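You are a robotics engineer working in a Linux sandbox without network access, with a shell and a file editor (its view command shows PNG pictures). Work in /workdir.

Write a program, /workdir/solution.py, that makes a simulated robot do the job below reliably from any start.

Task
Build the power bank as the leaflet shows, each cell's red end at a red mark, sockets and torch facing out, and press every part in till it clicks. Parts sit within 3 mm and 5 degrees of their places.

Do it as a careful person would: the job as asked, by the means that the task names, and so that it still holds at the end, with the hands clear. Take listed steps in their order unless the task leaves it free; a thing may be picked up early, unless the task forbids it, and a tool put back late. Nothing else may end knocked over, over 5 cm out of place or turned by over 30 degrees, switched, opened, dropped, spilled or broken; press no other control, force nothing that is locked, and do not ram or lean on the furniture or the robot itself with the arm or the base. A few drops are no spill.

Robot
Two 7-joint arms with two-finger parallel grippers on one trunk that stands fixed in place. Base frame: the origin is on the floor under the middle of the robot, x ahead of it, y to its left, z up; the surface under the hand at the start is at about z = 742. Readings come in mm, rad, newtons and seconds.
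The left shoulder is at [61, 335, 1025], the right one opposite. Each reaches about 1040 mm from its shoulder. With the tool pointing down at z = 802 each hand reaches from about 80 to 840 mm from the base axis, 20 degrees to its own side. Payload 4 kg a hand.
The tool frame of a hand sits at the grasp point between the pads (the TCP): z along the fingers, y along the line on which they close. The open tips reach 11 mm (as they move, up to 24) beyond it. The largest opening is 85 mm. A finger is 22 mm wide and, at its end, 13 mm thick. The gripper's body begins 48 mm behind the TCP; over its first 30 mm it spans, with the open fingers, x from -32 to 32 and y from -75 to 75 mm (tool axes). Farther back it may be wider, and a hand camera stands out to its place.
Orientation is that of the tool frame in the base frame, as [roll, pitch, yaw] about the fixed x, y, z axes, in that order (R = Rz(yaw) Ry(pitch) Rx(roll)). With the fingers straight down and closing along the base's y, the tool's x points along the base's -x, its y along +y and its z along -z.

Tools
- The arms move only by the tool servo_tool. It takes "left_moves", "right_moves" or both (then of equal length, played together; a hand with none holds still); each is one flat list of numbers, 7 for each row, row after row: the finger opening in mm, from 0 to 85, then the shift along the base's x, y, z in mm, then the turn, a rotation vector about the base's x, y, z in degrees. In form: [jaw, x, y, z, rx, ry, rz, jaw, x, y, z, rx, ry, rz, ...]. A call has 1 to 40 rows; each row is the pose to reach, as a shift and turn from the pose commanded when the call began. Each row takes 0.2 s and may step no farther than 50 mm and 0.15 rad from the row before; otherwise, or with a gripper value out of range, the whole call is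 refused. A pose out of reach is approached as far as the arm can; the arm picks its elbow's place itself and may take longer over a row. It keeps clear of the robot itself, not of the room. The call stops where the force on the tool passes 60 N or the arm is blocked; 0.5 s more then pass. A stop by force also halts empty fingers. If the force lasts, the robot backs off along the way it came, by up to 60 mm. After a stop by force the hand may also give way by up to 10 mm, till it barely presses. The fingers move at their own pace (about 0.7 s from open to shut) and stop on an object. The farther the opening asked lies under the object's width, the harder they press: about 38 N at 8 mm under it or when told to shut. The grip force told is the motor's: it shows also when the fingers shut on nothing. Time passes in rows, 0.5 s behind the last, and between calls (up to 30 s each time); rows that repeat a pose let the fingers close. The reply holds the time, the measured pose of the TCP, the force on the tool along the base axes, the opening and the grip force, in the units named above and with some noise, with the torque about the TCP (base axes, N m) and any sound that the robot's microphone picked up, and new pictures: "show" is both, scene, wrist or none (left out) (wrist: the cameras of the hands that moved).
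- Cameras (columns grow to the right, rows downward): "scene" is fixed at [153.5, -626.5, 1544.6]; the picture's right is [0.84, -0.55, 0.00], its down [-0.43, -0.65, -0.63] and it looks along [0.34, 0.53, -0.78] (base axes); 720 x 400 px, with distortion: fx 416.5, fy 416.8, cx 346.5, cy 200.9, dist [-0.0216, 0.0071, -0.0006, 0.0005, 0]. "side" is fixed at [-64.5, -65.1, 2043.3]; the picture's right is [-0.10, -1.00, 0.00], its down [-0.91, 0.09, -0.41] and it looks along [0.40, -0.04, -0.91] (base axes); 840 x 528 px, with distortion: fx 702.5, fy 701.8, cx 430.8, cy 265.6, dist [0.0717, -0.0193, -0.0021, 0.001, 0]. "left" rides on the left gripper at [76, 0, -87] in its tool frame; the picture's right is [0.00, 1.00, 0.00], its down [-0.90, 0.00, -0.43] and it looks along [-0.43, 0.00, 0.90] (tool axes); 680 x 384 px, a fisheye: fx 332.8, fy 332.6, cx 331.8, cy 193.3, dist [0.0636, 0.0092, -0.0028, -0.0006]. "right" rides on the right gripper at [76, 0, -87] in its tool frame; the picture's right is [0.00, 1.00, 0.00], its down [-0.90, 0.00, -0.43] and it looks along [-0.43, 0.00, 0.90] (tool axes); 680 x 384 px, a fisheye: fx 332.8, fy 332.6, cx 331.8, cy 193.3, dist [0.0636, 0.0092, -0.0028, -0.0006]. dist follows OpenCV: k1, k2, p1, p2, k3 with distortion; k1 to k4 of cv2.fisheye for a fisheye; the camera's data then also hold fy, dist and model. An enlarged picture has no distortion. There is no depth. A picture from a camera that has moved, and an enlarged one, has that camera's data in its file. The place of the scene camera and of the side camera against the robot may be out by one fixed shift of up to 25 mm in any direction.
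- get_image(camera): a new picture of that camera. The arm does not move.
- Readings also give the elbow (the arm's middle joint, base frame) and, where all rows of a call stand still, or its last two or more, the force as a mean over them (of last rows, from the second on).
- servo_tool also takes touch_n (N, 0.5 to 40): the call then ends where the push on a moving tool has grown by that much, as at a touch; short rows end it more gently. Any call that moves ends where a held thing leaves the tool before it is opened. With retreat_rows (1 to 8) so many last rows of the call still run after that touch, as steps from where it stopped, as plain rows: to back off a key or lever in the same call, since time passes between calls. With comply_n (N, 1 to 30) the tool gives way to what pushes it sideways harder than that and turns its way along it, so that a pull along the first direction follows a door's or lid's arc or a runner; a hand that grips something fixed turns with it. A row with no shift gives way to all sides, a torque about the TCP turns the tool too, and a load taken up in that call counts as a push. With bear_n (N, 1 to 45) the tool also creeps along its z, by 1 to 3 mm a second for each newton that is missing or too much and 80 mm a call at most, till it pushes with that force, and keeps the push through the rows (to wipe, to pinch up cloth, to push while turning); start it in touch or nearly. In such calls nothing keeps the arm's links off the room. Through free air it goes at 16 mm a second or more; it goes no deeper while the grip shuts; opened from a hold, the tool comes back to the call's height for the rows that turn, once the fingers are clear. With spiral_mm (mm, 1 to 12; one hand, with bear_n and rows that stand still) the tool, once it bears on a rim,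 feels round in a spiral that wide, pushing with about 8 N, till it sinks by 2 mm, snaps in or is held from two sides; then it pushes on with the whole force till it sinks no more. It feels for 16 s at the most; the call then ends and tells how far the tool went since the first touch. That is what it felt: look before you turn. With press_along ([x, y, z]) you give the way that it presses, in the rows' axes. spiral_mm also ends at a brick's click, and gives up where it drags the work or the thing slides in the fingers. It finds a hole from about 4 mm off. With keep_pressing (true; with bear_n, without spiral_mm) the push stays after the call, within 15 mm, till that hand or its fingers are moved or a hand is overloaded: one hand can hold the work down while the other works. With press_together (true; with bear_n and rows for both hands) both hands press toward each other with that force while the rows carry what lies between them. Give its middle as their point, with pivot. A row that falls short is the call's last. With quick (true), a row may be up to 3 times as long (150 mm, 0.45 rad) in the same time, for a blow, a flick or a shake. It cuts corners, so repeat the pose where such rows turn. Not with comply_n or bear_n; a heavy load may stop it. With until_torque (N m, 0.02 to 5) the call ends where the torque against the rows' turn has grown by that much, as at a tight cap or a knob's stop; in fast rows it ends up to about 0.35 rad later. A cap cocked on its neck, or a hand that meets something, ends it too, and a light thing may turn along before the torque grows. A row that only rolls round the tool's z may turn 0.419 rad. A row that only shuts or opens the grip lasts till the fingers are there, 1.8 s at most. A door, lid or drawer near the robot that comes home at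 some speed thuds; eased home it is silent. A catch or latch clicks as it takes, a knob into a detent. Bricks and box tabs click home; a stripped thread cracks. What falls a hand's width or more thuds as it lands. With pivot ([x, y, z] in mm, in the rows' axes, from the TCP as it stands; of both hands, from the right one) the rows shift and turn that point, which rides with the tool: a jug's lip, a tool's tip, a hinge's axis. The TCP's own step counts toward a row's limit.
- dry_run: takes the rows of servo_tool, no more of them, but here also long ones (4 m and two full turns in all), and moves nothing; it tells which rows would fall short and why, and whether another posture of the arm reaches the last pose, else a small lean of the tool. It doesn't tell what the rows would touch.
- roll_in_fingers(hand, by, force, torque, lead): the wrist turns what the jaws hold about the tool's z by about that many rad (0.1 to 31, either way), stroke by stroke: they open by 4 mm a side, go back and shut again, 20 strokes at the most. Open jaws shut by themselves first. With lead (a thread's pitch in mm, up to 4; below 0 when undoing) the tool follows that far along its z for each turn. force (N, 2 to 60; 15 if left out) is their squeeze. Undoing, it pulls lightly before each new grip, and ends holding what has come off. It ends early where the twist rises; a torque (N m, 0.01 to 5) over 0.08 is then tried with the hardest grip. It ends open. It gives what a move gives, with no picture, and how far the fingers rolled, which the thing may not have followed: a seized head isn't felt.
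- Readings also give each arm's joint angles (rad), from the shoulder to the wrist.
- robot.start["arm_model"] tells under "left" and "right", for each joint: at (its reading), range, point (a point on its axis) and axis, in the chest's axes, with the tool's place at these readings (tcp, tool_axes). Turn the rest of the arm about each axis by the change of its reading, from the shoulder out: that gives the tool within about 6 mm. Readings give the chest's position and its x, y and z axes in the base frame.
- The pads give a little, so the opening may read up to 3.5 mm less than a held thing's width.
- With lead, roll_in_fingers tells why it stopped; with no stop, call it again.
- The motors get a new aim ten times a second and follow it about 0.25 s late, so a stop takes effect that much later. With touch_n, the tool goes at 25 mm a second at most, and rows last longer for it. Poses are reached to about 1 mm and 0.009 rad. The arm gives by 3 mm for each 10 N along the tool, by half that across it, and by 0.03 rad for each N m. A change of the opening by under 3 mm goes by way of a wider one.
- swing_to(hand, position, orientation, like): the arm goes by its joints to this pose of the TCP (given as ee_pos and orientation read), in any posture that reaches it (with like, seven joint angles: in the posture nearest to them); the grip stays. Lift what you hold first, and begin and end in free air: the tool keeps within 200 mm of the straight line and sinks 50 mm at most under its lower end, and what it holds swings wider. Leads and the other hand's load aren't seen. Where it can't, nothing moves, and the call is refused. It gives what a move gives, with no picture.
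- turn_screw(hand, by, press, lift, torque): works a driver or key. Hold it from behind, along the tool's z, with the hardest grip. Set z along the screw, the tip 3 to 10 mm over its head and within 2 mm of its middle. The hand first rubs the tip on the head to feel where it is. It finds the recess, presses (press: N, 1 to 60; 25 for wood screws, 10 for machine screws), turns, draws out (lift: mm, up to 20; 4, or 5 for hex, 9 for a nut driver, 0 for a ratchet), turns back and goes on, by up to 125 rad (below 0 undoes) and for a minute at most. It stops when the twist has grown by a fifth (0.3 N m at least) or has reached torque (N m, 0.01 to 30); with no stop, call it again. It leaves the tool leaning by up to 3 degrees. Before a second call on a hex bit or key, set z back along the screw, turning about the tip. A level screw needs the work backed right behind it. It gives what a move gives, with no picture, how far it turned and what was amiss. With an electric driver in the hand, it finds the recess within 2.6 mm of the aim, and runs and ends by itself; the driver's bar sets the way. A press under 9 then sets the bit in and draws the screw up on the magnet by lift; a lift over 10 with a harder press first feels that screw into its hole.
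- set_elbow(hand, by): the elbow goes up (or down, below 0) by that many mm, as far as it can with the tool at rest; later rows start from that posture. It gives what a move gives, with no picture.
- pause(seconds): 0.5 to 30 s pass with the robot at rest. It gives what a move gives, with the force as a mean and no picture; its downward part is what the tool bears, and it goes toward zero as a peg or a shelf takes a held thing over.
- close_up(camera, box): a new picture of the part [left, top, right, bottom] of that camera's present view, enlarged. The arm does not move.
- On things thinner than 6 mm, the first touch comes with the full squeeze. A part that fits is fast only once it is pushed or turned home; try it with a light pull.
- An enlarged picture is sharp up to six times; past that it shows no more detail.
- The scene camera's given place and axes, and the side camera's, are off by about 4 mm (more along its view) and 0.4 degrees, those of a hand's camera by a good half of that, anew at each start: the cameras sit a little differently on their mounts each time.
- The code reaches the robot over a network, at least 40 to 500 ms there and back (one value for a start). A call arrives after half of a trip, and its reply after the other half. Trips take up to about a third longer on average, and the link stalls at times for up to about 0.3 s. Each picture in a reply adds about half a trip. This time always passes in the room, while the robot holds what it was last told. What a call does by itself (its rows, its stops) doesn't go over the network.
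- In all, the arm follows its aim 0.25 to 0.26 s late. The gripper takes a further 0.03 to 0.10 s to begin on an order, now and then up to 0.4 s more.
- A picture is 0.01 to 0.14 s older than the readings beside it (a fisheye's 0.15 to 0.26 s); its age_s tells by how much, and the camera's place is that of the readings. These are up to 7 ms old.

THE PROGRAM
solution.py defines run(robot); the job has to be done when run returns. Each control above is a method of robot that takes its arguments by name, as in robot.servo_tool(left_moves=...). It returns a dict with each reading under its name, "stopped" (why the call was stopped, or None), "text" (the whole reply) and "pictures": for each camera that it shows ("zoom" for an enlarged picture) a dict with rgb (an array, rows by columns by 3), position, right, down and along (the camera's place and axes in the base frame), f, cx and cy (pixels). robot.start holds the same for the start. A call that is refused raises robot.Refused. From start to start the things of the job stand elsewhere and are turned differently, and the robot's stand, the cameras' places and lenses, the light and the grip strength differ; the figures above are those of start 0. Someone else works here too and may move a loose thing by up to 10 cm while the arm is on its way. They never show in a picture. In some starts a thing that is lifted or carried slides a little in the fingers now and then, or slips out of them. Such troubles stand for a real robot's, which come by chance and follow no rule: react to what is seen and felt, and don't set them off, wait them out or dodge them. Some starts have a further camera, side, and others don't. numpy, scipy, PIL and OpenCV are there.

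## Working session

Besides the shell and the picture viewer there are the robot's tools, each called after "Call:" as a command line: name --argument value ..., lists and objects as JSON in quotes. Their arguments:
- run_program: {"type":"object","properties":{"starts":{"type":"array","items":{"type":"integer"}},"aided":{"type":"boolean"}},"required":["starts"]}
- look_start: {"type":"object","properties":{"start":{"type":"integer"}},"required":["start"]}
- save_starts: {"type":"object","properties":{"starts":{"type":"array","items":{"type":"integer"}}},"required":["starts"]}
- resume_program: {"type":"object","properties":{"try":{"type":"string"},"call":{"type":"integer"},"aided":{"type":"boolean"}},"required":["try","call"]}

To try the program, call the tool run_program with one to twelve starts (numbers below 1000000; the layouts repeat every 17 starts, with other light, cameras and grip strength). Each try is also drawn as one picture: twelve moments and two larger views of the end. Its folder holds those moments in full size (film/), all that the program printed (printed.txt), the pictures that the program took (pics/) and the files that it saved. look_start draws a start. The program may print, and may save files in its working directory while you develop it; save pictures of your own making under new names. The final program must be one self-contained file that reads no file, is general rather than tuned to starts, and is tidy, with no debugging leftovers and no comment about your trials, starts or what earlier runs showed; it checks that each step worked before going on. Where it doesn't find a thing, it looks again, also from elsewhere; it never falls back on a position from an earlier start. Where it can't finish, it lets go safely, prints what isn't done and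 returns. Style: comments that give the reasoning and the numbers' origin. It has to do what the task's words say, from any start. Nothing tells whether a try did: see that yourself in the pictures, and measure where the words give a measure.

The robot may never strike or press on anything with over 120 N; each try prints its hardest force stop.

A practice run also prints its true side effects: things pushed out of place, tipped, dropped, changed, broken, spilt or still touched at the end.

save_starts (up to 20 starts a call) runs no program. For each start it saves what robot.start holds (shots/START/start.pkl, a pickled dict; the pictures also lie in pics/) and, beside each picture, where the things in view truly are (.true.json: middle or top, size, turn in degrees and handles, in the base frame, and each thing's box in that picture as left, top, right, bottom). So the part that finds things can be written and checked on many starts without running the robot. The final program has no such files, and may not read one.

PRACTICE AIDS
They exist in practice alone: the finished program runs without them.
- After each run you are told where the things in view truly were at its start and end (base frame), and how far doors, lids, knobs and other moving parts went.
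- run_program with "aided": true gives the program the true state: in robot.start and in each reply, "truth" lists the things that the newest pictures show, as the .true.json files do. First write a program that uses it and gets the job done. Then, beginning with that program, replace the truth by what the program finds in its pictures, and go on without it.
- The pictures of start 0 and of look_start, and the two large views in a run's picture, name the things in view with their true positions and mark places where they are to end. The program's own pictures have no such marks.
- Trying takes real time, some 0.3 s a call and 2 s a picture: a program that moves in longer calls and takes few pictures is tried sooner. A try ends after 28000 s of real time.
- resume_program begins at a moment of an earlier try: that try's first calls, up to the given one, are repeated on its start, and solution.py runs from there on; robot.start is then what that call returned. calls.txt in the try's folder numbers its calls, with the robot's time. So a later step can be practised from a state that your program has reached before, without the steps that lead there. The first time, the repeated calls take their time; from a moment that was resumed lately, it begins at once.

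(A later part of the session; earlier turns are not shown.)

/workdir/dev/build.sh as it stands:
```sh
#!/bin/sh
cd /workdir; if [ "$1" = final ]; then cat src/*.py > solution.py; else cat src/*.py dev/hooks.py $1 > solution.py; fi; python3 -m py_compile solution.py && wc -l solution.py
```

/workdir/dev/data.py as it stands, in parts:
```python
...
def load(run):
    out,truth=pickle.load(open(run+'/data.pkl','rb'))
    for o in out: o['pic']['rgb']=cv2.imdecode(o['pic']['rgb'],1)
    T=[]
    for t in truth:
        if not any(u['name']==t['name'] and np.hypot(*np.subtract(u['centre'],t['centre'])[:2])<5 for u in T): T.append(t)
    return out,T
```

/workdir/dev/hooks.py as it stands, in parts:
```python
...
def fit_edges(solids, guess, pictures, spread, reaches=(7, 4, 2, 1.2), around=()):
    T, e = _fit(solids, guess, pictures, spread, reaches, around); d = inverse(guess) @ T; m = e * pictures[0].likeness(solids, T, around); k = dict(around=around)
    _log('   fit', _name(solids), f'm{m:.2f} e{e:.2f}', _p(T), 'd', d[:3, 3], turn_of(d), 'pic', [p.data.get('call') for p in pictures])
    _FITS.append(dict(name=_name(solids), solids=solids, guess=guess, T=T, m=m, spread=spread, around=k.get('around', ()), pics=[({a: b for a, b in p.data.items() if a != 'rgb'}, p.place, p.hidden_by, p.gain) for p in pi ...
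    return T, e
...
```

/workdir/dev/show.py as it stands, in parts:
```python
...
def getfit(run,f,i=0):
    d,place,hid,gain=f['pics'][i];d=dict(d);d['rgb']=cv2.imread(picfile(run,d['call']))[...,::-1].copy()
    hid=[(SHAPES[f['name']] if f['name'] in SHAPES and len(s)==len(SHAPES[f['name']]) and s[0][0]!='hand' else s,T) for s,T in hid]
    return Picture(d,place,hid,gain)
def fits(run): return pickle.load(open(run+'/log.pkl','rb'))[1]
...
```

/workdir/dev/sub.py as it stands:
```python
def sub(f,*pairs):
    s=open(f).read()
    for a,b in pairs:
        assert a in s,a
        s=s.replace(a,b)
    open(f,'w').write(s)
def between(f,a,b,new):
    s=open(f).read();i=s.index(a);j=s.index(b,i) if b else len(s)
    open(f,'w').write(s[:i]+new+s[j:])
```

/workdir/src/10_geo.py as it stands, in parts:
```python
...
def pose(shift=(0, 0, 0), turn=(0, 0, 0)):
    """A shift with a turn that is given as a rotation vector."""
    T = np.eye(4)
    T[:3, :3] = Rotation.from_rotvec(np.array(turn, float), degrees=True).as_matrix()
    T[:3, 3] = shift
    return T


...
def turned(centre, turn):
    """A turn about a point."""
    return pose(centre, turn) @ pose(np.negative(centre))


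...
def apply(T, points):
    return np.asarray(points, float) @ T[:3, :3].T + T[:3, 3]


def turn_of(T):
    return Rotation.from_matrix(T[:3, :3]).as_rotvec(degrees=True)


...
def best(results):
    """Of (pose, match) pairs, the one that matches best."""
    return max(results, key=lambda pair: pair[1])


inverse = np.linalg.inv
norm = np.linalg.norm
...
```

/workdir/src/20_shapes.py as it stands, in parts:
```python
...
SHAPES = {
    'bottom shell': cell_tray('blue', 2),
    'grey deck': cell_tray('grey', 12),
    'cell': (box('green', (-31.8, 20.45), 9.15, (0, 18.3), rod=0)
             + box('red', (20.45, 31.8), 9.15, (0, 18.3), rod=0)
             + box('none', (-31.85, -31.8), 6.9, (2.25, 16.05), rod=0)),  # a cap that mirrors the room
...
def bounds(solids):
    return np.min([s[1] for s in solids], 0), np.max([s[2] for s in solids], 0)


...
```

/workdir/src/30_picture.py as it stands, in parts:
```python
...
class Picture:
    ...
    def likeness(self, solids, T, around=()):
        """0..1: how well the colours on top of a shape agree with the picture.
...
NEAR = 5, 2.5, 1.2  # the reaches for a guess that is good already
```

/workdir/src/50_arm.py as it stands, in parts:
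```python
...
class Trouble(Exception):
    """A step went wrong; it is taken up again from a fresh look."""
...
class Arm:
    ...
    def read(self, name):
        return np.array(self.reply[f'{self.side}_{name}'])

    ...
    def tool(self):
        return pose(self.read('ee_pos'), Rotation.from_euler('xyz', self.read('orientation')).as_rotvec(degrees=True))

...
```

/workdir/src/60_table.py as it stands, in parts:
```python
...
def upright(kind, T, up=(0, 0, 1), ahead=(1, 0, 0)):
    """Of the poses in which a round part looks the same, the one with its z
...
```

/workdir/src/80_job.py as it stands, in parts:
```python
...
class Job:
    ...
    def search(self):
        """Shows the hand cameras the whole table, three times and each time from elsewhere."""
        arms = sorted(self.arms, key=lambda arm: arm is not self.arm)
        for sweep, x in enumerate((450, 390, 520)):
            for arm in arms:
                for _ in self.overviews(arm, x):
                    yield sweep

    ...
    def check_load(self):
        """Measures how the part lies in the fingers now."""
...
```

View /workdir/runs/032_start242/film.png

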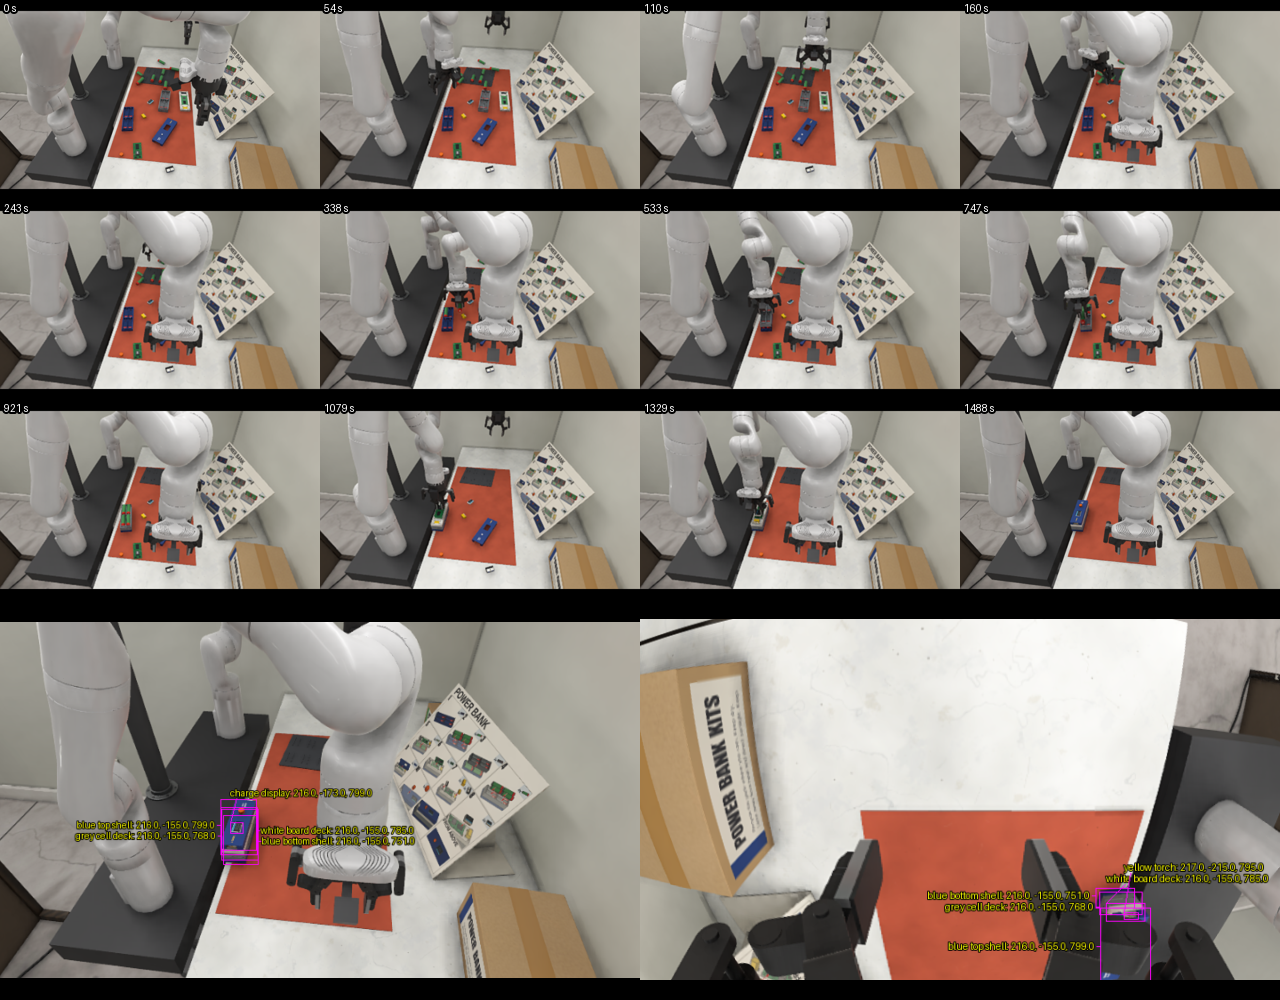

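```bash
cd /workdir && awk -F'[][ ]' '$2>=508 && $2<=566' runs/032_start242/trace.txt | cut -c1-190; python3 - <<'E'
import pickle,numpy as np
log,F=pickle.load(open('/workdir/runs/032_start242/log.pkl','rb'))
for i in range(520,549):
    n,k,r=log[i]
    if 'left_ee_pos' in r: print(i+1,n,[a for a in k if 'moves' in a],r['left_ee_pos'],r['right_ee_pos'],r['left_force'],r['right_force'],r.get('stopped'))
E
```

```text
[509 938]    fit stack m0.74 e0.86 [ 245.45 -154.72  741.78] y-78.8 t0.0 d [-0.48  0.75 -0.02] [-0.   -0.   -0.03] pic [509]
[511 940]    fit white deck m0.94 e0.99 [318.59 -98.9  778.6 ] y-79.1 t0.1 d [-0.15 -0.12  0.05] [-0.06 -0.65  0.11] pic [511]
[511 940]   seated [ 245.54 -154.66  800.4 ] y-78.9 t0.7 load [ 0.32  0.12 24.6 ] y-0.1 t0.7
[511 940] place
[511 940]    to [ 245.54 -154.66  822.4 ] y-78.9 t0.7 risk [1.  1.  1.  1.  1.  1.1 1.2 1.4 1.6 1.9]
[513 946]    feel 5 free tool-goal [-0.34  0.66 -0.4 ] z 809.0 F [ 0.3  0.5 -0.5]
[514 948]    settle 0.7 n 1 [-0.34  0.56  0.1 ] [ 0.35  0.16 -0.26]
[515 949]    feel 3 free tool-goal [-0.34  0.96 -0.3 ] z 805.1 F [0.  0.4 0.1]
[518 952]    settle 0.5 n 3 [ 0.36  0.06 -0.1 ] [ 0.41  0.17 -0.26]
[519 956]    HEARD snap
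[519 956]    feel 9 touch tool-goal [-0.34 -0.74  6.8 ] z 798.7 F [0.3 0.9 0.5]
[519 956] let_go
[520 957]    grip 58 58.4 F [-0.4  1.  -0.1]
[521 959] secure
[525 963]    fit stack m0.95 e0.96 [ 245.36 -155.56  740.94] y-78.9 t0.0 d [ 0.81 -0.25 -0.86] [-0.   -0.01 -0.11] pic [525]
[525 963] ===== board (0, 0, 48) try 0 fast 10 10
[525 963] pick
[525 963]   plan right [0. 0. 0. 6. 0. 0. 0. 0.] [ 326.93 -318.34  739.83] y102.6 t0.9 ov 0.0 tool [  0.  -1. 103.]
[530 977]    fit board m0.92 e0.99 [ 327.52 -318.72  741.09] y102.7 t0.6 d [-0.49 -0.51  1.25] [0.26 0.2  0.1 ] pic [530]
[530 977]   plan right [0. 0. 0. 6. 0. 0. 0. 0.] [ 327.52 -318.72  741.09] y102.7 t0.6 ov 0.0 tool [  0.  -1. 103.]
[532 982]    feel 5 free tool-goal [-0.75 -0.37  0.44] z 797.1 F [ 0.2 -0.2  0.5]
[532 982]    settle 1.2 n 0 [-0.75 -0.37  0.44] [-0.35  0.18  0.29]
[535 984]    fit board m0.86 e0.93 [ 327.57 -318.63  741.34] y102.6 t0.4 d [ 0.08 -0.07  0.25] [ 0.3   0.29 -0.06] pic [535]
[535 984]    fit board m0.89 e0.96 [ 327.54 -318.75  741.49] y102.7 t0.4 d [-0.11  0.05  0.15] [0.17 0.12 0.04] pic [535, 530]
[536 986]    settle 1 n 1 [-0.72  0.07  0.11] [-0.3  -0.28  0.32]
[537 988]    feel 4 free tool-goal [-0.24  0.32 -0.69] z 768.5 F [0.6 0.4 0.1]
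[538 990]    grip 0 15.8 F [0.4 0.5 0.3]
[539 991] carry
[539 991]    to [ 321.25 -181.47  806.32] y101.1 t0.0 risk [0.8 0.5 0.2 0.2 0.2 0.3 0.4 0.5 0.5 0.5]
[542 1003]    tidy 1 [  9.  28. -26. 131.  28.  26.  43.] [ 17.  26. -16. 132.  18.  24.  54.] [ 252. -305. 1397.]
[544 1004]    fit stack m0.79 e0.89 [ 244.99 -154.77  740.47] y-79.1 t0.0 d [-0.85 -0.2  -1.33] [-0.03  0.01 -0.13] pic [544]
[546 1006]    fit board m0.23 e0.46 [ 324.45 -197.32  776.16] y-78.7 t7.1 d [ 0.37  0.29 -2.78] [-0.05  6.93  0.15] pic [546]
[546 1006]    fit board m0.18 e0.44 [ 324.59 -197.94  780.98] y-78.6 t1.1 d [-4.01  0.31  2.05] [-0.04 -1.28  0.17] pic [546]
[546 1006]    fit board m0.23 e0.45 [ 324.41 -197.09  776.44] y-78.7 t7.3 d [ 5.14  0.29 -2.49] [-0.06  7.14  0.14] pic [546]
[546 1006]    fit board m0.23 e0.47 [ 324.54 -197.79  775.52] y-78.6 t6.7 d [0.86 0.28 0.59] [-0.05  6.55  0.17] pic [546]
[546 1006]    fit board m0.13 e0.44 [ 324.68 -198.42  783.41] y-78.7 t7.1 d [0.47 0.31 0.95] [-0.03  4.69  0.16] pic [546]
[546 1006]    fit board m0.23 e0.46 [ 324.46 -197.34  776.05] y-78.6 t7.2 d [2.2  0.3  0.72] [-0.05 -4.96  0.15] pic [546]
[546 1006]   seated [ 240.99 -135.46  817.92] y100.8 t6.9 load [-16.18   0.29  30.3 ] y179.9 t6.9
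[546 1006] place
[546 1006]    to [ 240.99 -135.46  839.92] y100.8 t6.9 risk [0.5 0.6 0.8 0.9 1.  1.1 1.3 1.5 1.8 2.1]
[549 1013]    fit stack m0.03 e0.10 [ 241.06 -152.78  741.79] y-88.3 t0.0 d [-2.7  -3.48 -0.01] [ 0.   -0.   -9.24] pic [549]
[549 1013] TROUBLE in check_both the power bank is not where it was, or does not look right
[549 1013] recover
[549 1013] set_aside
[549 1013]    to [ 350.   -180.    812.26] y72.7 t6.8 risk [2.1 1.6 1.3 1.1 1.  0.8 0.7 0.7 0.5 0.4]
[550 1019]    to [ 380.12 -149.25  801.92] y71.0 t6.9 risk [0.4 0.4 0.4 0.5 0.5 0.5 0.5 0.4 0.4 0.4]
[552 1025]    feel 3 touch tool-goal [ 0.18  0.75 20.98] z 782.9 F [-1.   0.6  0.6]
[552 1025] let_go
[553 1026]    grip 23 22.8 F [ 0.2 -0.4 -0.6]
[560 1035]    fit stack m0.02 e0.09 [ 243.04 -150.29  741.78] y-80.0 t0.0 d [-4.77 -1.07 -0.02] [ 0.    0.   -0.95] pic [560]
[564 1038]    fit stack m0.73 e0.75 [ 215.91 -153.16  740.19] y-89.1 t0.1 d [ 1.25 -0.13 -1.61] [-0.07 -0.08 -1.07] pic [564]
[564 1038]    fit stack m0.28 e0.62 [ 215.93 -153.29  740.11] y90.9 t0.1 d [-1.38  0.12 -1.69] [ 0.05  0.06 -1.06] pic [564]
[566 1040]   scan - [] + []
[566 1040] ===== board (0, 0, 48) try 1 fast 10 10
[566 1040] pick
[566 1040]   plan right [0. 0. 0. 6. 0. 0. 0. 0.] [ 374.33 -166.97  754.56] y-108.7 t0.6 ov 0.0 tool [  1.  -0. 222.]
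521 servo_tool ['left_moves'] [245.1, -155.3, 824.3] [459.5, -450.1, 980.4] [-0.4, 0.1, 0.1] [-0.5, -0.3, -0.2] None
522 servo_tool ['left_moves'] [241.8, -137.0, 884.1] [459.5, -450.1, 980.4] [0.1, -0.8, 0.9] [0.5, -1.1, -0.1] None
523 pause [] [241.8, -136.9, 883.9] [459.5, -450.1, 980.4] [0.1, 0.0, -0.2] [0.0, -0.1, -0.3] None
524 pause [] [241.8, -136.9, 883.9] [459.5, -450.1, 980.4] [-0.4, -0.1, 0.4] [-1.0, -0.7, 0.1] None
526 servo_tool ['left_moves'] [460.3, 360.4, 980.1] [459.5, -450.1, 980.4] [0.4, -0.4, 0.5] [-0.7, -0.2, -0.5] None
527 servo_tool ['left_moves'] [460.2, 360.3, 980.1] [459.5, -450.1, 980.4] [-0.5, -0.1, -0.3] [-0.3, -0.7, -0.3] None
528 servo_tool ['right_moves'] [460.2, 360.4, 980.1] [317.7, -285.5, 857.5] [-0.3, 0.2, 0.4] [0.4, -0.7, 0.5] None
529 pause [] [460.2, 360.4, 980.1] [317.7, -285.5, 857.5] [-0.3, 0.1, -0.5] [-0.5, -0.2, -0.9] None
531 servo_tool ['right_moves'] [460.3, 360.3, 980.1] [329.1, -335.5, 843.5] [-0.9, -0.6, 0.3] [0.1, -0.3, 0.4] None
532 servo_tool ['right_moves'] [460.2, 360.4, 980.1] [329.7, -334.9, 797.1] [-0.3, -0.2, 0.6] [0.2, -0.2, 0.5] None
533 pause [] [460.2, 360.3, 980.1] [329.9, -335.0, 797.0] [-0.9, 0.7, 0.0] [0.2, -0.3, -0.9] None
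534 pause [] [460.2, 360.3, 980.1] [329.9, -335.0, 797.0] [0.8, 0.0, 0.0] [1.1, -0.8, 0.1] None
536 servo_tool ['right_moves'] [460.3, 360.3, 980.1] [330.1, -334.0, 797.3] [0.1, 0.3, 0.3] [0.0, 0.4, 0.7] None
537 servo_tool ['right_moves'] [460.3, 360.4, 980.1] [330.7, -333.9, 768.5] [0.8, -0.2, 0.5] [0.6, 0.4, 0.1] None
538 servo_tool ['right_moves'] [460.2, 360.3, 980.1] [330.7, -333.9, 769.2] [-0.8, -0.2, -0.3] [0.4, 0.5, 0.3] None
539 servo_tool ['right_moves'] [460.2, 360.3, 980.1] [331.0, -334.3, 781.3] [0.3, 0.5, -0.6] [-0.4, 0.1, 0.2] None
540 servo_tool ['right_moves'] [460.2, 360.4, 980.1] [321.4, -188.1, 806.4] [0.3, 0.1, 0.5] [0.2, -1.0, -0.3] None
541 servo_tool ['right_moves'] [460.2, 360.3, 980.1] [320.9, -181.6, 806.5] [-0.7, 0.7, -0.5] [0.4, -0.1, 0.0] None
542 set_elbow [] [460.2, 360.3, 980.1] [321.0, -181.6, 806.6] [-1.2, 0.3, 0.3] [-0.8, -0.7, -0.7] None
543 pause [] [460.2, 360.3, 980.1] [321.0, -181.6, 806.5] [0.0, -0.1, 0.4] [-0.2, -0.2, -0.3] None
545 pause [] [460.2, 360.3, 980.1] [321.0, -181.6, 806.5] [-1.7, -0.1, -0.6] [-1.0, 0.0, -0.3] None
547 servo_tool ['right_moves'] [460.2, 360.3, 980.1] [240.5, -135.8, 839.6] [0.0, -0.1, -0.2] [-0.4, -0.2, -0.2] None
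548 pause [] [460.2, 360.3, 980.1] [240.5, -135.8, 839.6] [1.0, 0.1, 0.3] [0.3, -0.4, 0.6] None
```

```bash
cd /workdir && n=$(grep -n "HEARD.*pop" runs/032_start236/trace.txt | head -1 | cut -d: -f1); sed -n "$((n-8)),$((n+50))p" runs/032_start236/trace.txt | cut -c1-150 | grep -v "tidy\|settle\|fit "
```

```text
[647 1180] let_go
[648 1181]    grip 23 22.7 F [-0.1  0.3  1. ]
[649 1182] secure
[649 1182] press_home
[652 1191]    feel 4 touch tool-goal [0.43 0.21 7.1 ] z 827.0 F [ 0.4 -0.1  1.4]
[653 1193]    feel 5 touch tool-goal [0.53 0.61 7.5 ] z 826.9 F [ 0.1 -0.4  2.3]
[654 1195]    feel 6.5 touch tool-goal [0.53 0.61 8.25] z 826.9 F [ 0.6 -0.2  2.5]
[655 1198]    HEARD pop
[655 1198]    feel 9 touch tool-goal [0.63 0.71 9.3 ] z 826.7 F [ 0.  -0.3  1.5]
[656 1199]   left 0.8000000000000682
[656 1199] reseat
[664 1225]    feel 4 free tool-goal [ 0.15  0.32 -0.6 ] z 782.0 F [ 0.  -0.1  0.1]
[665 1226]    HEARD snap
[665 1226]    grip 0 51.3 F [-0.8 -0.4  0.8]
[666 1228]    grip 63 63.6 F [0.7 0.2 0.5]
[667 1230] reseat
[672 1238]    feel 4 free tool-goal [-0.01  0.17 -1.03] z 799.6 F [0.  0.4 0. ]
[673 1240]    grip 0 51.3 F [ 0.4 -0.2  0. ]
[674 1241]    go right [-0.31  0.67 -1.13] [  48.   43.   13.   89.  -12.   49. -120.] F [ 0.9  0.  -5.2]
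[675 1243]    feel 3 free tool-goal [-0.91  0.77 -0.63] z 805.0 F [ 0.7 -0.1 -5.5]
[678 1249]    feel 9 touch tool-goal [-0.11 -0.33  8.07] z 800.2 F [-0.1 -0.9 -3.6]
[679 1252]    feel 15 touch tool-goal [-0.11  0.37 11.17] z 800.3 F [ 0.6  0.4 -2.6]
[680 1256]    feel 22 touch tool-goal [ 0.19  0.57 14.67] z 800.3 F [-0.6 -0.1 -2.1]
[681 1257]    grip 63 63.2 F [-0.8  0.5 -0.9]
[682 1259] press_home
[686 1272]    feel 4 touch tool-goal [0.93 0.48 6.8 ] z 826.7 F [-0.1  0.1  1.2]
[687 1274]    feel 5 touch tool-goal [0.33 0.58 6.3 ] z 825.7 F [-0.5 -0.9  1.3]
[688 1276]    feel 6.5 touch tool-goal [0.23 0.28 5.65] z 824.3 F [-0.7 -0.5  1. ]
[689 1279]    HEARD pop
[689 1279]    feel 9 touch tool-goal [0.73 0.48 6.8 ] z 824.2 F [-0.6  0.1  1.6]
[690 1280]   left -1.6999999999999318
[690 1280] press_home
[693 1290]    feel 4 touch tool-goal [-0.93 -0.44  4.7 ] z 823.6 F [-0.3  0.4  0.3]
[694 1291]    feel 5 touch tool-goal [-0.83 -0.44  5.2 ] z 823.6 F [-0.2  0.1  0.6]
[695 1293]    feel 6.5 touch tool-goal [-0.73 -0.14  6.05] z 823.7 F [-0.8  0.4  1.1]
[696 1295]    feel 9 touch tool-goal [-0.63 -0.34  7.2 ] z 823.6 F [-0.6 -0.2  2.3]
[697 1297]   left -1.2999999999999545
[697 1297] press_home
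[700 1310]    feel 7 touch tool-goal [-0.66  0.77  6.  ] z 823.4 F [-0.8 -0.2  0.7]
[701 1312]    feel 11 touch tool-goal [0.04 0.47 8.1 ] z 823.5 F [ 0.2 -0.6  1.6]
[702 1316]    feel 16 touch tool-goal [-0.26  0.87 10.6 ] z 823.5 F [-1.5 -0.5  2.5]
[703 1317]   left -1.3999999999999773
[703 1317] press_home
[706 1330]    HEARD snap
[706 1330]    feel 4 touch tool-goal [-0.47  0.18  4.9 ] z 824.8 F [-0.6 -1.1  1.1]
[707 1331]   left -1.1000000000000227
[707 1331] reseat
```

```bash
cd /workdir && python3 dev/show.py 032_start242 535 546 549 560
```

```text
(no output)
```

View /workdir/tmp/a.png

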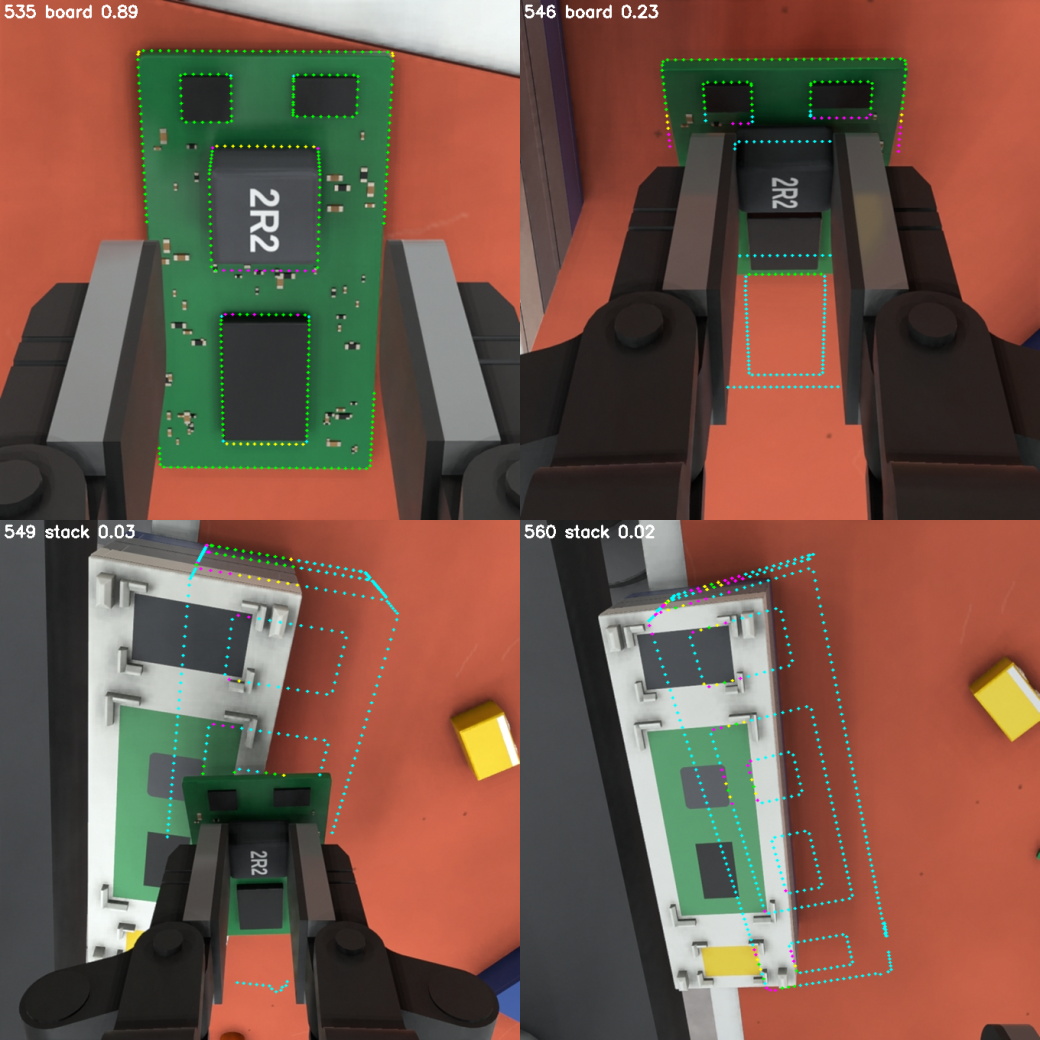

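```bash
cd /workdir && cat > tmp/t.py <<'E'
import sys;sys.path[:0]=['/workdir/dev']
from show import *
run='/workdir/runs/032_start242';F=[f for f in fits(run) if f['pics'][0][0]['call']==546]
p=getfit(run,F[0]);tool=p.hidden_by[0][1];load=inverse(tool)@F[0]['guess']
axes=abs(load[:3,:3].T);spread=np.r_[axes@(3,.5,2),axes@(.3,4,1)]
for z in (0,4):
  for piv in (-48,-36,-24,-12,12,24,36,48):
    T,m=fit_edges(SHAPES['board'],tool@pose((0,0,z))@turned((0,0,20),(0,piv,0))@load,[p],spread,NEAR)
    L=inverse(tool)@T;print(z,piv,round(m,2),turn_of(L@inverse(load)).round(1),(apply(L,(-16,0,7))-apply(load,(-16,0,7))).round(1))
E
python3 tmp/t.py; python3 - <<'E'
import glob,re,collections,numpy as np
D=collections.defaultdict(list)
for f in sorted(glob.glob('/workdir/runs/02[2-9]*/trace.txt')+glob.glob('/workdir/runs/03*/trace.txt')):
    L=open(f).read().split('\n')
    for i,l in enumerate(L):
        if ' seated ' in l:
            j=i-1; c=[]
            while ' fit ' in L[j] and 'fit stack' not in L[j] and 'fit bottom' not in L[j]: c.append(L[j]); j-=1
            if not c: continue
            ms=[re.search(r'\[(\d+) .*fit (.*?) m([\d.]+) e([\d.]+).* d (\[.*?\]) (\[.*?\])',x) for x in c[::-1]]
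            m=ms[0]; t=np.linalg.norm([float(v) for v in m[6][1:-1].split()])
            D[m[2]].append((float(m[4]),max(float(x[4]) for x in ms),round(t,1),f.split('/')[3],m[1]))
for k,v in D.items():
    v=sorted(set(v)); print(k,len(v),v[:4]); print('    turn',sorted(v,key=lambda x:-x[2])[:3])
E
```

```text
0 -48 0.3 [  0.1 -45.3  -0.4] [ 2.1 -0.1  0.7]
0 -36 0.24 [ -0.1 -43.5   0. ] [0.3 0.6 3.8]
0 -24 0.4 [  0.  -19.2  -0.1] [ 0.1  0.3 -3.3]
0 -12 0.44 [ 0.  -7.3 -0.2] [-0.7  0.3 -2.4]
0 12 0.46 [ 0.   7.  -0.2] [-1.4  0.3  1. ]
0 24 0.82 [ 0.1 25.9  0. ] [-0.6  0.2  6.6]
0 36 0.88 [ 0.1 27.1  0.1] [-0.4  0.2  6.8]
0 48 0.11 [-0.2 44.8 -0.5] [ 0.6 -0.4  1.3]
4 -48 0.26 [ -0.  -44.4  -0.1] [0.7 0.5 3.2]
4 -36 0.2 [ -0.1 -42.5   0.1] [-1.2  0.7  6.3]
4 -24 0.4 [  0.  -16.1  -0. ] [-0.7  0.2 -2.3]
4 -12 0.25 [-0.  10.9  0.3] [-5.3  0.1  3.1]
4 12 0.48 [ 0.   6.6 -0.2] [-1.9  0.2  1.8]
4 24 0.87 [ 0.1 27.   0.1] [-0.5  0.2  6.9]
4 36 0.88 [ 0.1 27.1  0.1] [-0.5  0.2  7. ]
4 48 0.34 [ 0.  47.1  0.1] [-1.3  0.2  6.3]
cell 1238 [(0.44, 0.45, np.float64(0.6), '030_start228', '328'), (0.45, 0.45, np.float64(0.5), '030_start228', '333'), (0.61, 0.61, np.float64(0.8), '029_start220', '472'), (0.63, 0.63, np.float64(0.6), '022_start186', '473')]
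    turn [(0.81, 0.81, np.float64(5.8), '026_start193', '257'), (0.86, 0.86, np.float64(5.3), '026_start193', '262'), (0.69, 0.69, np.float64(4.1), '030_start228', '222')]
grey deck 81 [(0.77, 0.77, np.float64(0.2), '022_start181', '284'), (0.8, 0.8, np.float64(0.1), '028_start215', '302'), (0.81, 0.81, np.float64(2.2), '030_start232', '319'), (0.83, 0.83, np.float64(0.8), '022_start186', '371')]
    turn [(0.81, 0.81, np.float64(2.2), '030_start232', '319'), (0.83, 0.83, np.float64(0.8), '022_start186', '371'), (0.98, 0.98, np.float64(0.7), '022_start182', '365')]
white deck 79 [(0.79, 0.79, np.float64(0.1), '031_start235', '542'), (0.81, 0.81, np.float64(0.5), '031_start232', '554'), (0.92, 0.92, np.float64(0.2), '027_start196', '489'), (0.95, 0.95, np.float64(0.3), '031_start235', '510')]
    turn [(0.99, 0.99, np.float64(0.7), '032_start242', '511'), (0.99, 0.99, np.float64(0.6), '029_start224', '489'), (0.81, 0.81, np.float64(0.5), '031_start232', '554')]
board 147 [(0.46, 0.47, np.float64(6.9), '032_start242', '546'), (0.73, 0.73, np.float64(0.0), '029_start231', '594'), (0.75, 0.75, np.float64(0.0), '027_start205', '547'), (0.75, 0.75, np.float64(0.1), '032_start245', '530')]
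    turn [(0.96, 0.96, np.float64(9.4), '022_start179', '537'), (0.46, 0.47, np.float64(6.9), '032_start242', '546'), (0.9, 0.9, np.float64(6.4), '022_start181', '512')]
socket block 148 [(0.69, 0.69, np.float64(2.1), '028_start200', '563'), (0.76, 0.76, np.float64(1.1), '029_start217', '545'), (0.81, 0.81, np.float64(0.3), '028_start200', '570'), (0.83, 0.83, np.float64(0.3), '029_start220', '577')]
    turn [(0.69, 0.69, np.float64(2.1), '028_start200', '563'), (0.76, 0.76, np.float64(1.1), '029_start217', '545'), (0.89, 0.89, np.float64(1.1), '027_start201', '700')]
torch 153 [(0.46, 0.47, np.float64(0.9), '029_start225', '658'), (0.46, 0.5, np.float64(0.6), '022_start179', '631'), (0.47, 0.49, np.float64(0.8), '028_start216', '593'), (0.48, 0.5, np.float64(0.3), '026_start191', '672')]
    turn [(0.75, 0.75, np.float64(3.9), '032_start242', '664'), (0.74, 0.74, np.float64(3.8), '022_start181', '589'), (0.74, 0.74, np.float64(3.8), '028_start211', '656')]
display 143 [(0.8, 0.8, np.float64(0.1), '027_start201', '786'), (0.81, 0.81, np.float64(0.0), '029_start222', '702'), (0.82, 0.82, np.float64(0.0), '030_start222', '789'), (0.82, 0.82, np.float64(0.1), '026_start193', '790')]
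    turn [(0.82, 0.82, np.float64(1.8), '028_start200', '659'), (0.89, 0.89, np.float64(1.4), '022_start183', '692'), (0.86, 0.86, np.float64(1.3), '029_start222', '697')]
top shell 81 [(0.64, 0.64, np.float64(0.2), '031_start233', '758'), (0.66, 0.66, np.float64(0.1), '031_start233', '1003'), (0.66, 0.66, np.float64(0.3), '031_start233', '1324'), (0.67, 0.67, np.float64(0.2), '031_start233', '1357')]
    turn [(0.98, 0.98, np.float64(3.7), '027_start201', '829'), (0.89, 0.89, np.float64(0.8), '029_start224', '694'), (0.99, 0.99, np.float64(0.7), '027_start206', '719')]
button 136 [(0.34, 0.42, np.float64(0.3), '028_start216', '704'), (0.35, 0.5, np.float64(0.5), '032_start245', '726'), (0.39, 0.44, np.float64(0.4), '028_start207', '713'), (0.39, 0.47, np.float64(0.1), '032_start236', '813')]
    turn [(0.73, 0.73, np.float64(1.3), '026_start191', '883'), (0.69, 0.69, np.float64(1.0), '032_start242', '792'), (0.88, 0.88, np.float64(0.8), '028_start208', '863')]
```

```bash
cd /workdir && python3 - <<'E'
import sys; sys.path.insert(0,'dev')
from sub import *
between('src/80_job.py','''        if match < 0.6:
            slides''','''    def check_stack''','''        if match < 0.7:
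            slides = [pose((x, 0, z)) for x, z in ((-5, 0), (5, 0), (0, 4))]
            slides += [pose((0, 0, abs(pivot) / 8)) @ turned((0, 0, 20), (0, pivot, 0))
                       for pivot in (-40, -26, -12, 12, 26, 40)]
            slid = best(fit_edges(solids, arm.tool @ slide @ load, [picture], spread, NEAR) for slide in slides)
            if slid[1] > match + 0.2:
                T, match = slid
        if match < (0.3 if kind in ('torch', 'button') else 0.55):  # these two are faint against the mat
            raise Trouble(f'the {kind} has moved in the fingers')
        arm.load = kind, upright(kind, inverse(arm.tool) @ T, (0, 0, -1), load[:3, 0])
        if norm(turn_of(inverse(load) @ arm.load[1])) > 15:  # the hand would have to lean too far
            raise Trouble(f'the {kind} has tipped in the fingers')
        if kind == 'cell' and picture.likeness(solids, T) < 0.45:  # about 0.9 if right, 0.2 if reversed
            raise Trouble('the cell is the wrong way round')

''')
E
cat > tmp/t.py <<'E'
import sys;sys.path[:0]=['/workdir/dev']
from show import *
import glob,collections
class A: pass
out=collections.defaultdict(list)
for run in sorted(glob.glob('/workdir/runs/032*')+glob.glob('/workdir/runs/029*')):
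    seen=set()
    for f in fits(run):
        d,place,hid,gain=f['pics'][0]
        if len(hid)==2 and f['name']!='stack' and f['name']!='bottom shell' and d['call'] not in seen:
            seen.add(d['call'])
            if f['name'] not in('torch','button','board') and f['m']>.7: continue
            p=getfit(run,f);j=Job.__new__(Job);j.arm=a=A();a.tool=hid[0][1];a.load=(f['name'],inverse(a.tool)@f['guess']);a.look=lambda *x:p;old=a.load[1]
            try: j.check_load();r='ok'
            except Trouble as e: r=str(e)
            D=inverse(old)@a.load[1];out[f['name'],r].append((round(norm(turn_of(D)),1),round(norm(D[:3,3]),1),run[-12:],d['call']))
for k,v in out.items(): print(k,len(v),[(float(a),float(b),c,d) for a,b,c,d in sorted(v)[::-1][:3]])
E
time python3 tmp/t.py
```

```text
('cell', 'ok') 77 [(2.4, 1.6, '032_start236', 453), (1.9, 1.3, '032_start236', 269), (1.9, 0.9, '029_start218', 487)]
('board', 'ok') 48 [(1.1, 0.3, '029_start227', 544), (0.9, 0.6, '029_start231', 589), (0.8, 0.5, '032_start237', 543)]
('torch', 'ok') 48 [(3.9, 2.0, '032_start242', 664), (3.5, 2.5, '032_start239', 631), (3.4, 2.5, '032_start245', 608)]
('button', 'ok') 31 [(11.7, 1.8, '032_start242', 792), (0.6, 1.7, '029_start222', 780), (0.6, 1.6, '032_start236', 807)]
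('button', 'the button has tipped in the fingers') 17 [(40.3, 6.7, '032_start237', 764), (39.8, 6.9, '029_start223', 729), (39.8, 6.9, '029_start219', 734)]
('top shell', 'ok') 1 [(0.5, 0.4, '032_start240', 703)]
('board', 'the board has tipped in the fingers') 1 [(27.0, 14.1, '032_start242', 546)]
real	0m52.220s
user	0m50.763s
sys	0m1.305s
```

```bash
cd /workdir && python3 - <<'E'
import sys; sys.path.insert(0,'dev')
from sub import *
sub('src/80_job.py',('''        if match < 0.7:
            slides = [pose((x, 0, z)) for x, z in ((-5, 0), (5, 0), (0, 4))]
            slides += [pose((0, 0, abs(pivot) / 8)) @ turned((0, 0, 20), (0, pivot, 0))
                       for pivot in (-40, -26, -12, 12, 26, 40)]
''','''        if match < 0.6:
            slides = [pose((x, 0, z)) for x, z in ((-5, 0), (5, 0), (0, 4))]
            if bounds(solids)[1][0] > 30:  # a long part may also have been tipped by its weight
                slides += [pose((0, 0, abs(pivot) / 8)) @ turned((0, 0, 20), (0, pivot, 0))
                           for pivot in (-40, -26, -12, 12, 26, 40)]
'''))
E
python3 tmp/t.py; dev/build.sh
```

```text
('cell', 'ok') 77 [(2.4, 1.6, '032_start236', 453), (1.9, 1.3, '032_start236', 269), (1.9, 0.9, '029_start218', 487)]
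('board', 'ok') 48 [(1.1, 0.3, '029_start227', 544), (0.9, 0.6, '029_start231', 589), (0.8, 0.5, '032_start237', 543)]
('torch', 'ok') 48 [(3.9, 2.0, '032_start242', 664), (3.5, 2.5, '032_start239', 631), (3.4, 2.5, '032_start245', 608)]
('button', 'ok') 48 [(0.9, 1.7, '032_start242', 792), (0.6, 1.7, '029_start222', 780), (0.6, 1.6, '032_start236', 807)]
('top shell', 'ok') 1 [(0.5, 0.3, '032_start240', 703)]
('board', 'the board has tipped in the fingers') 1 [(27.0, 14.1, '032_start242', 546)]
1742 solution.py
```

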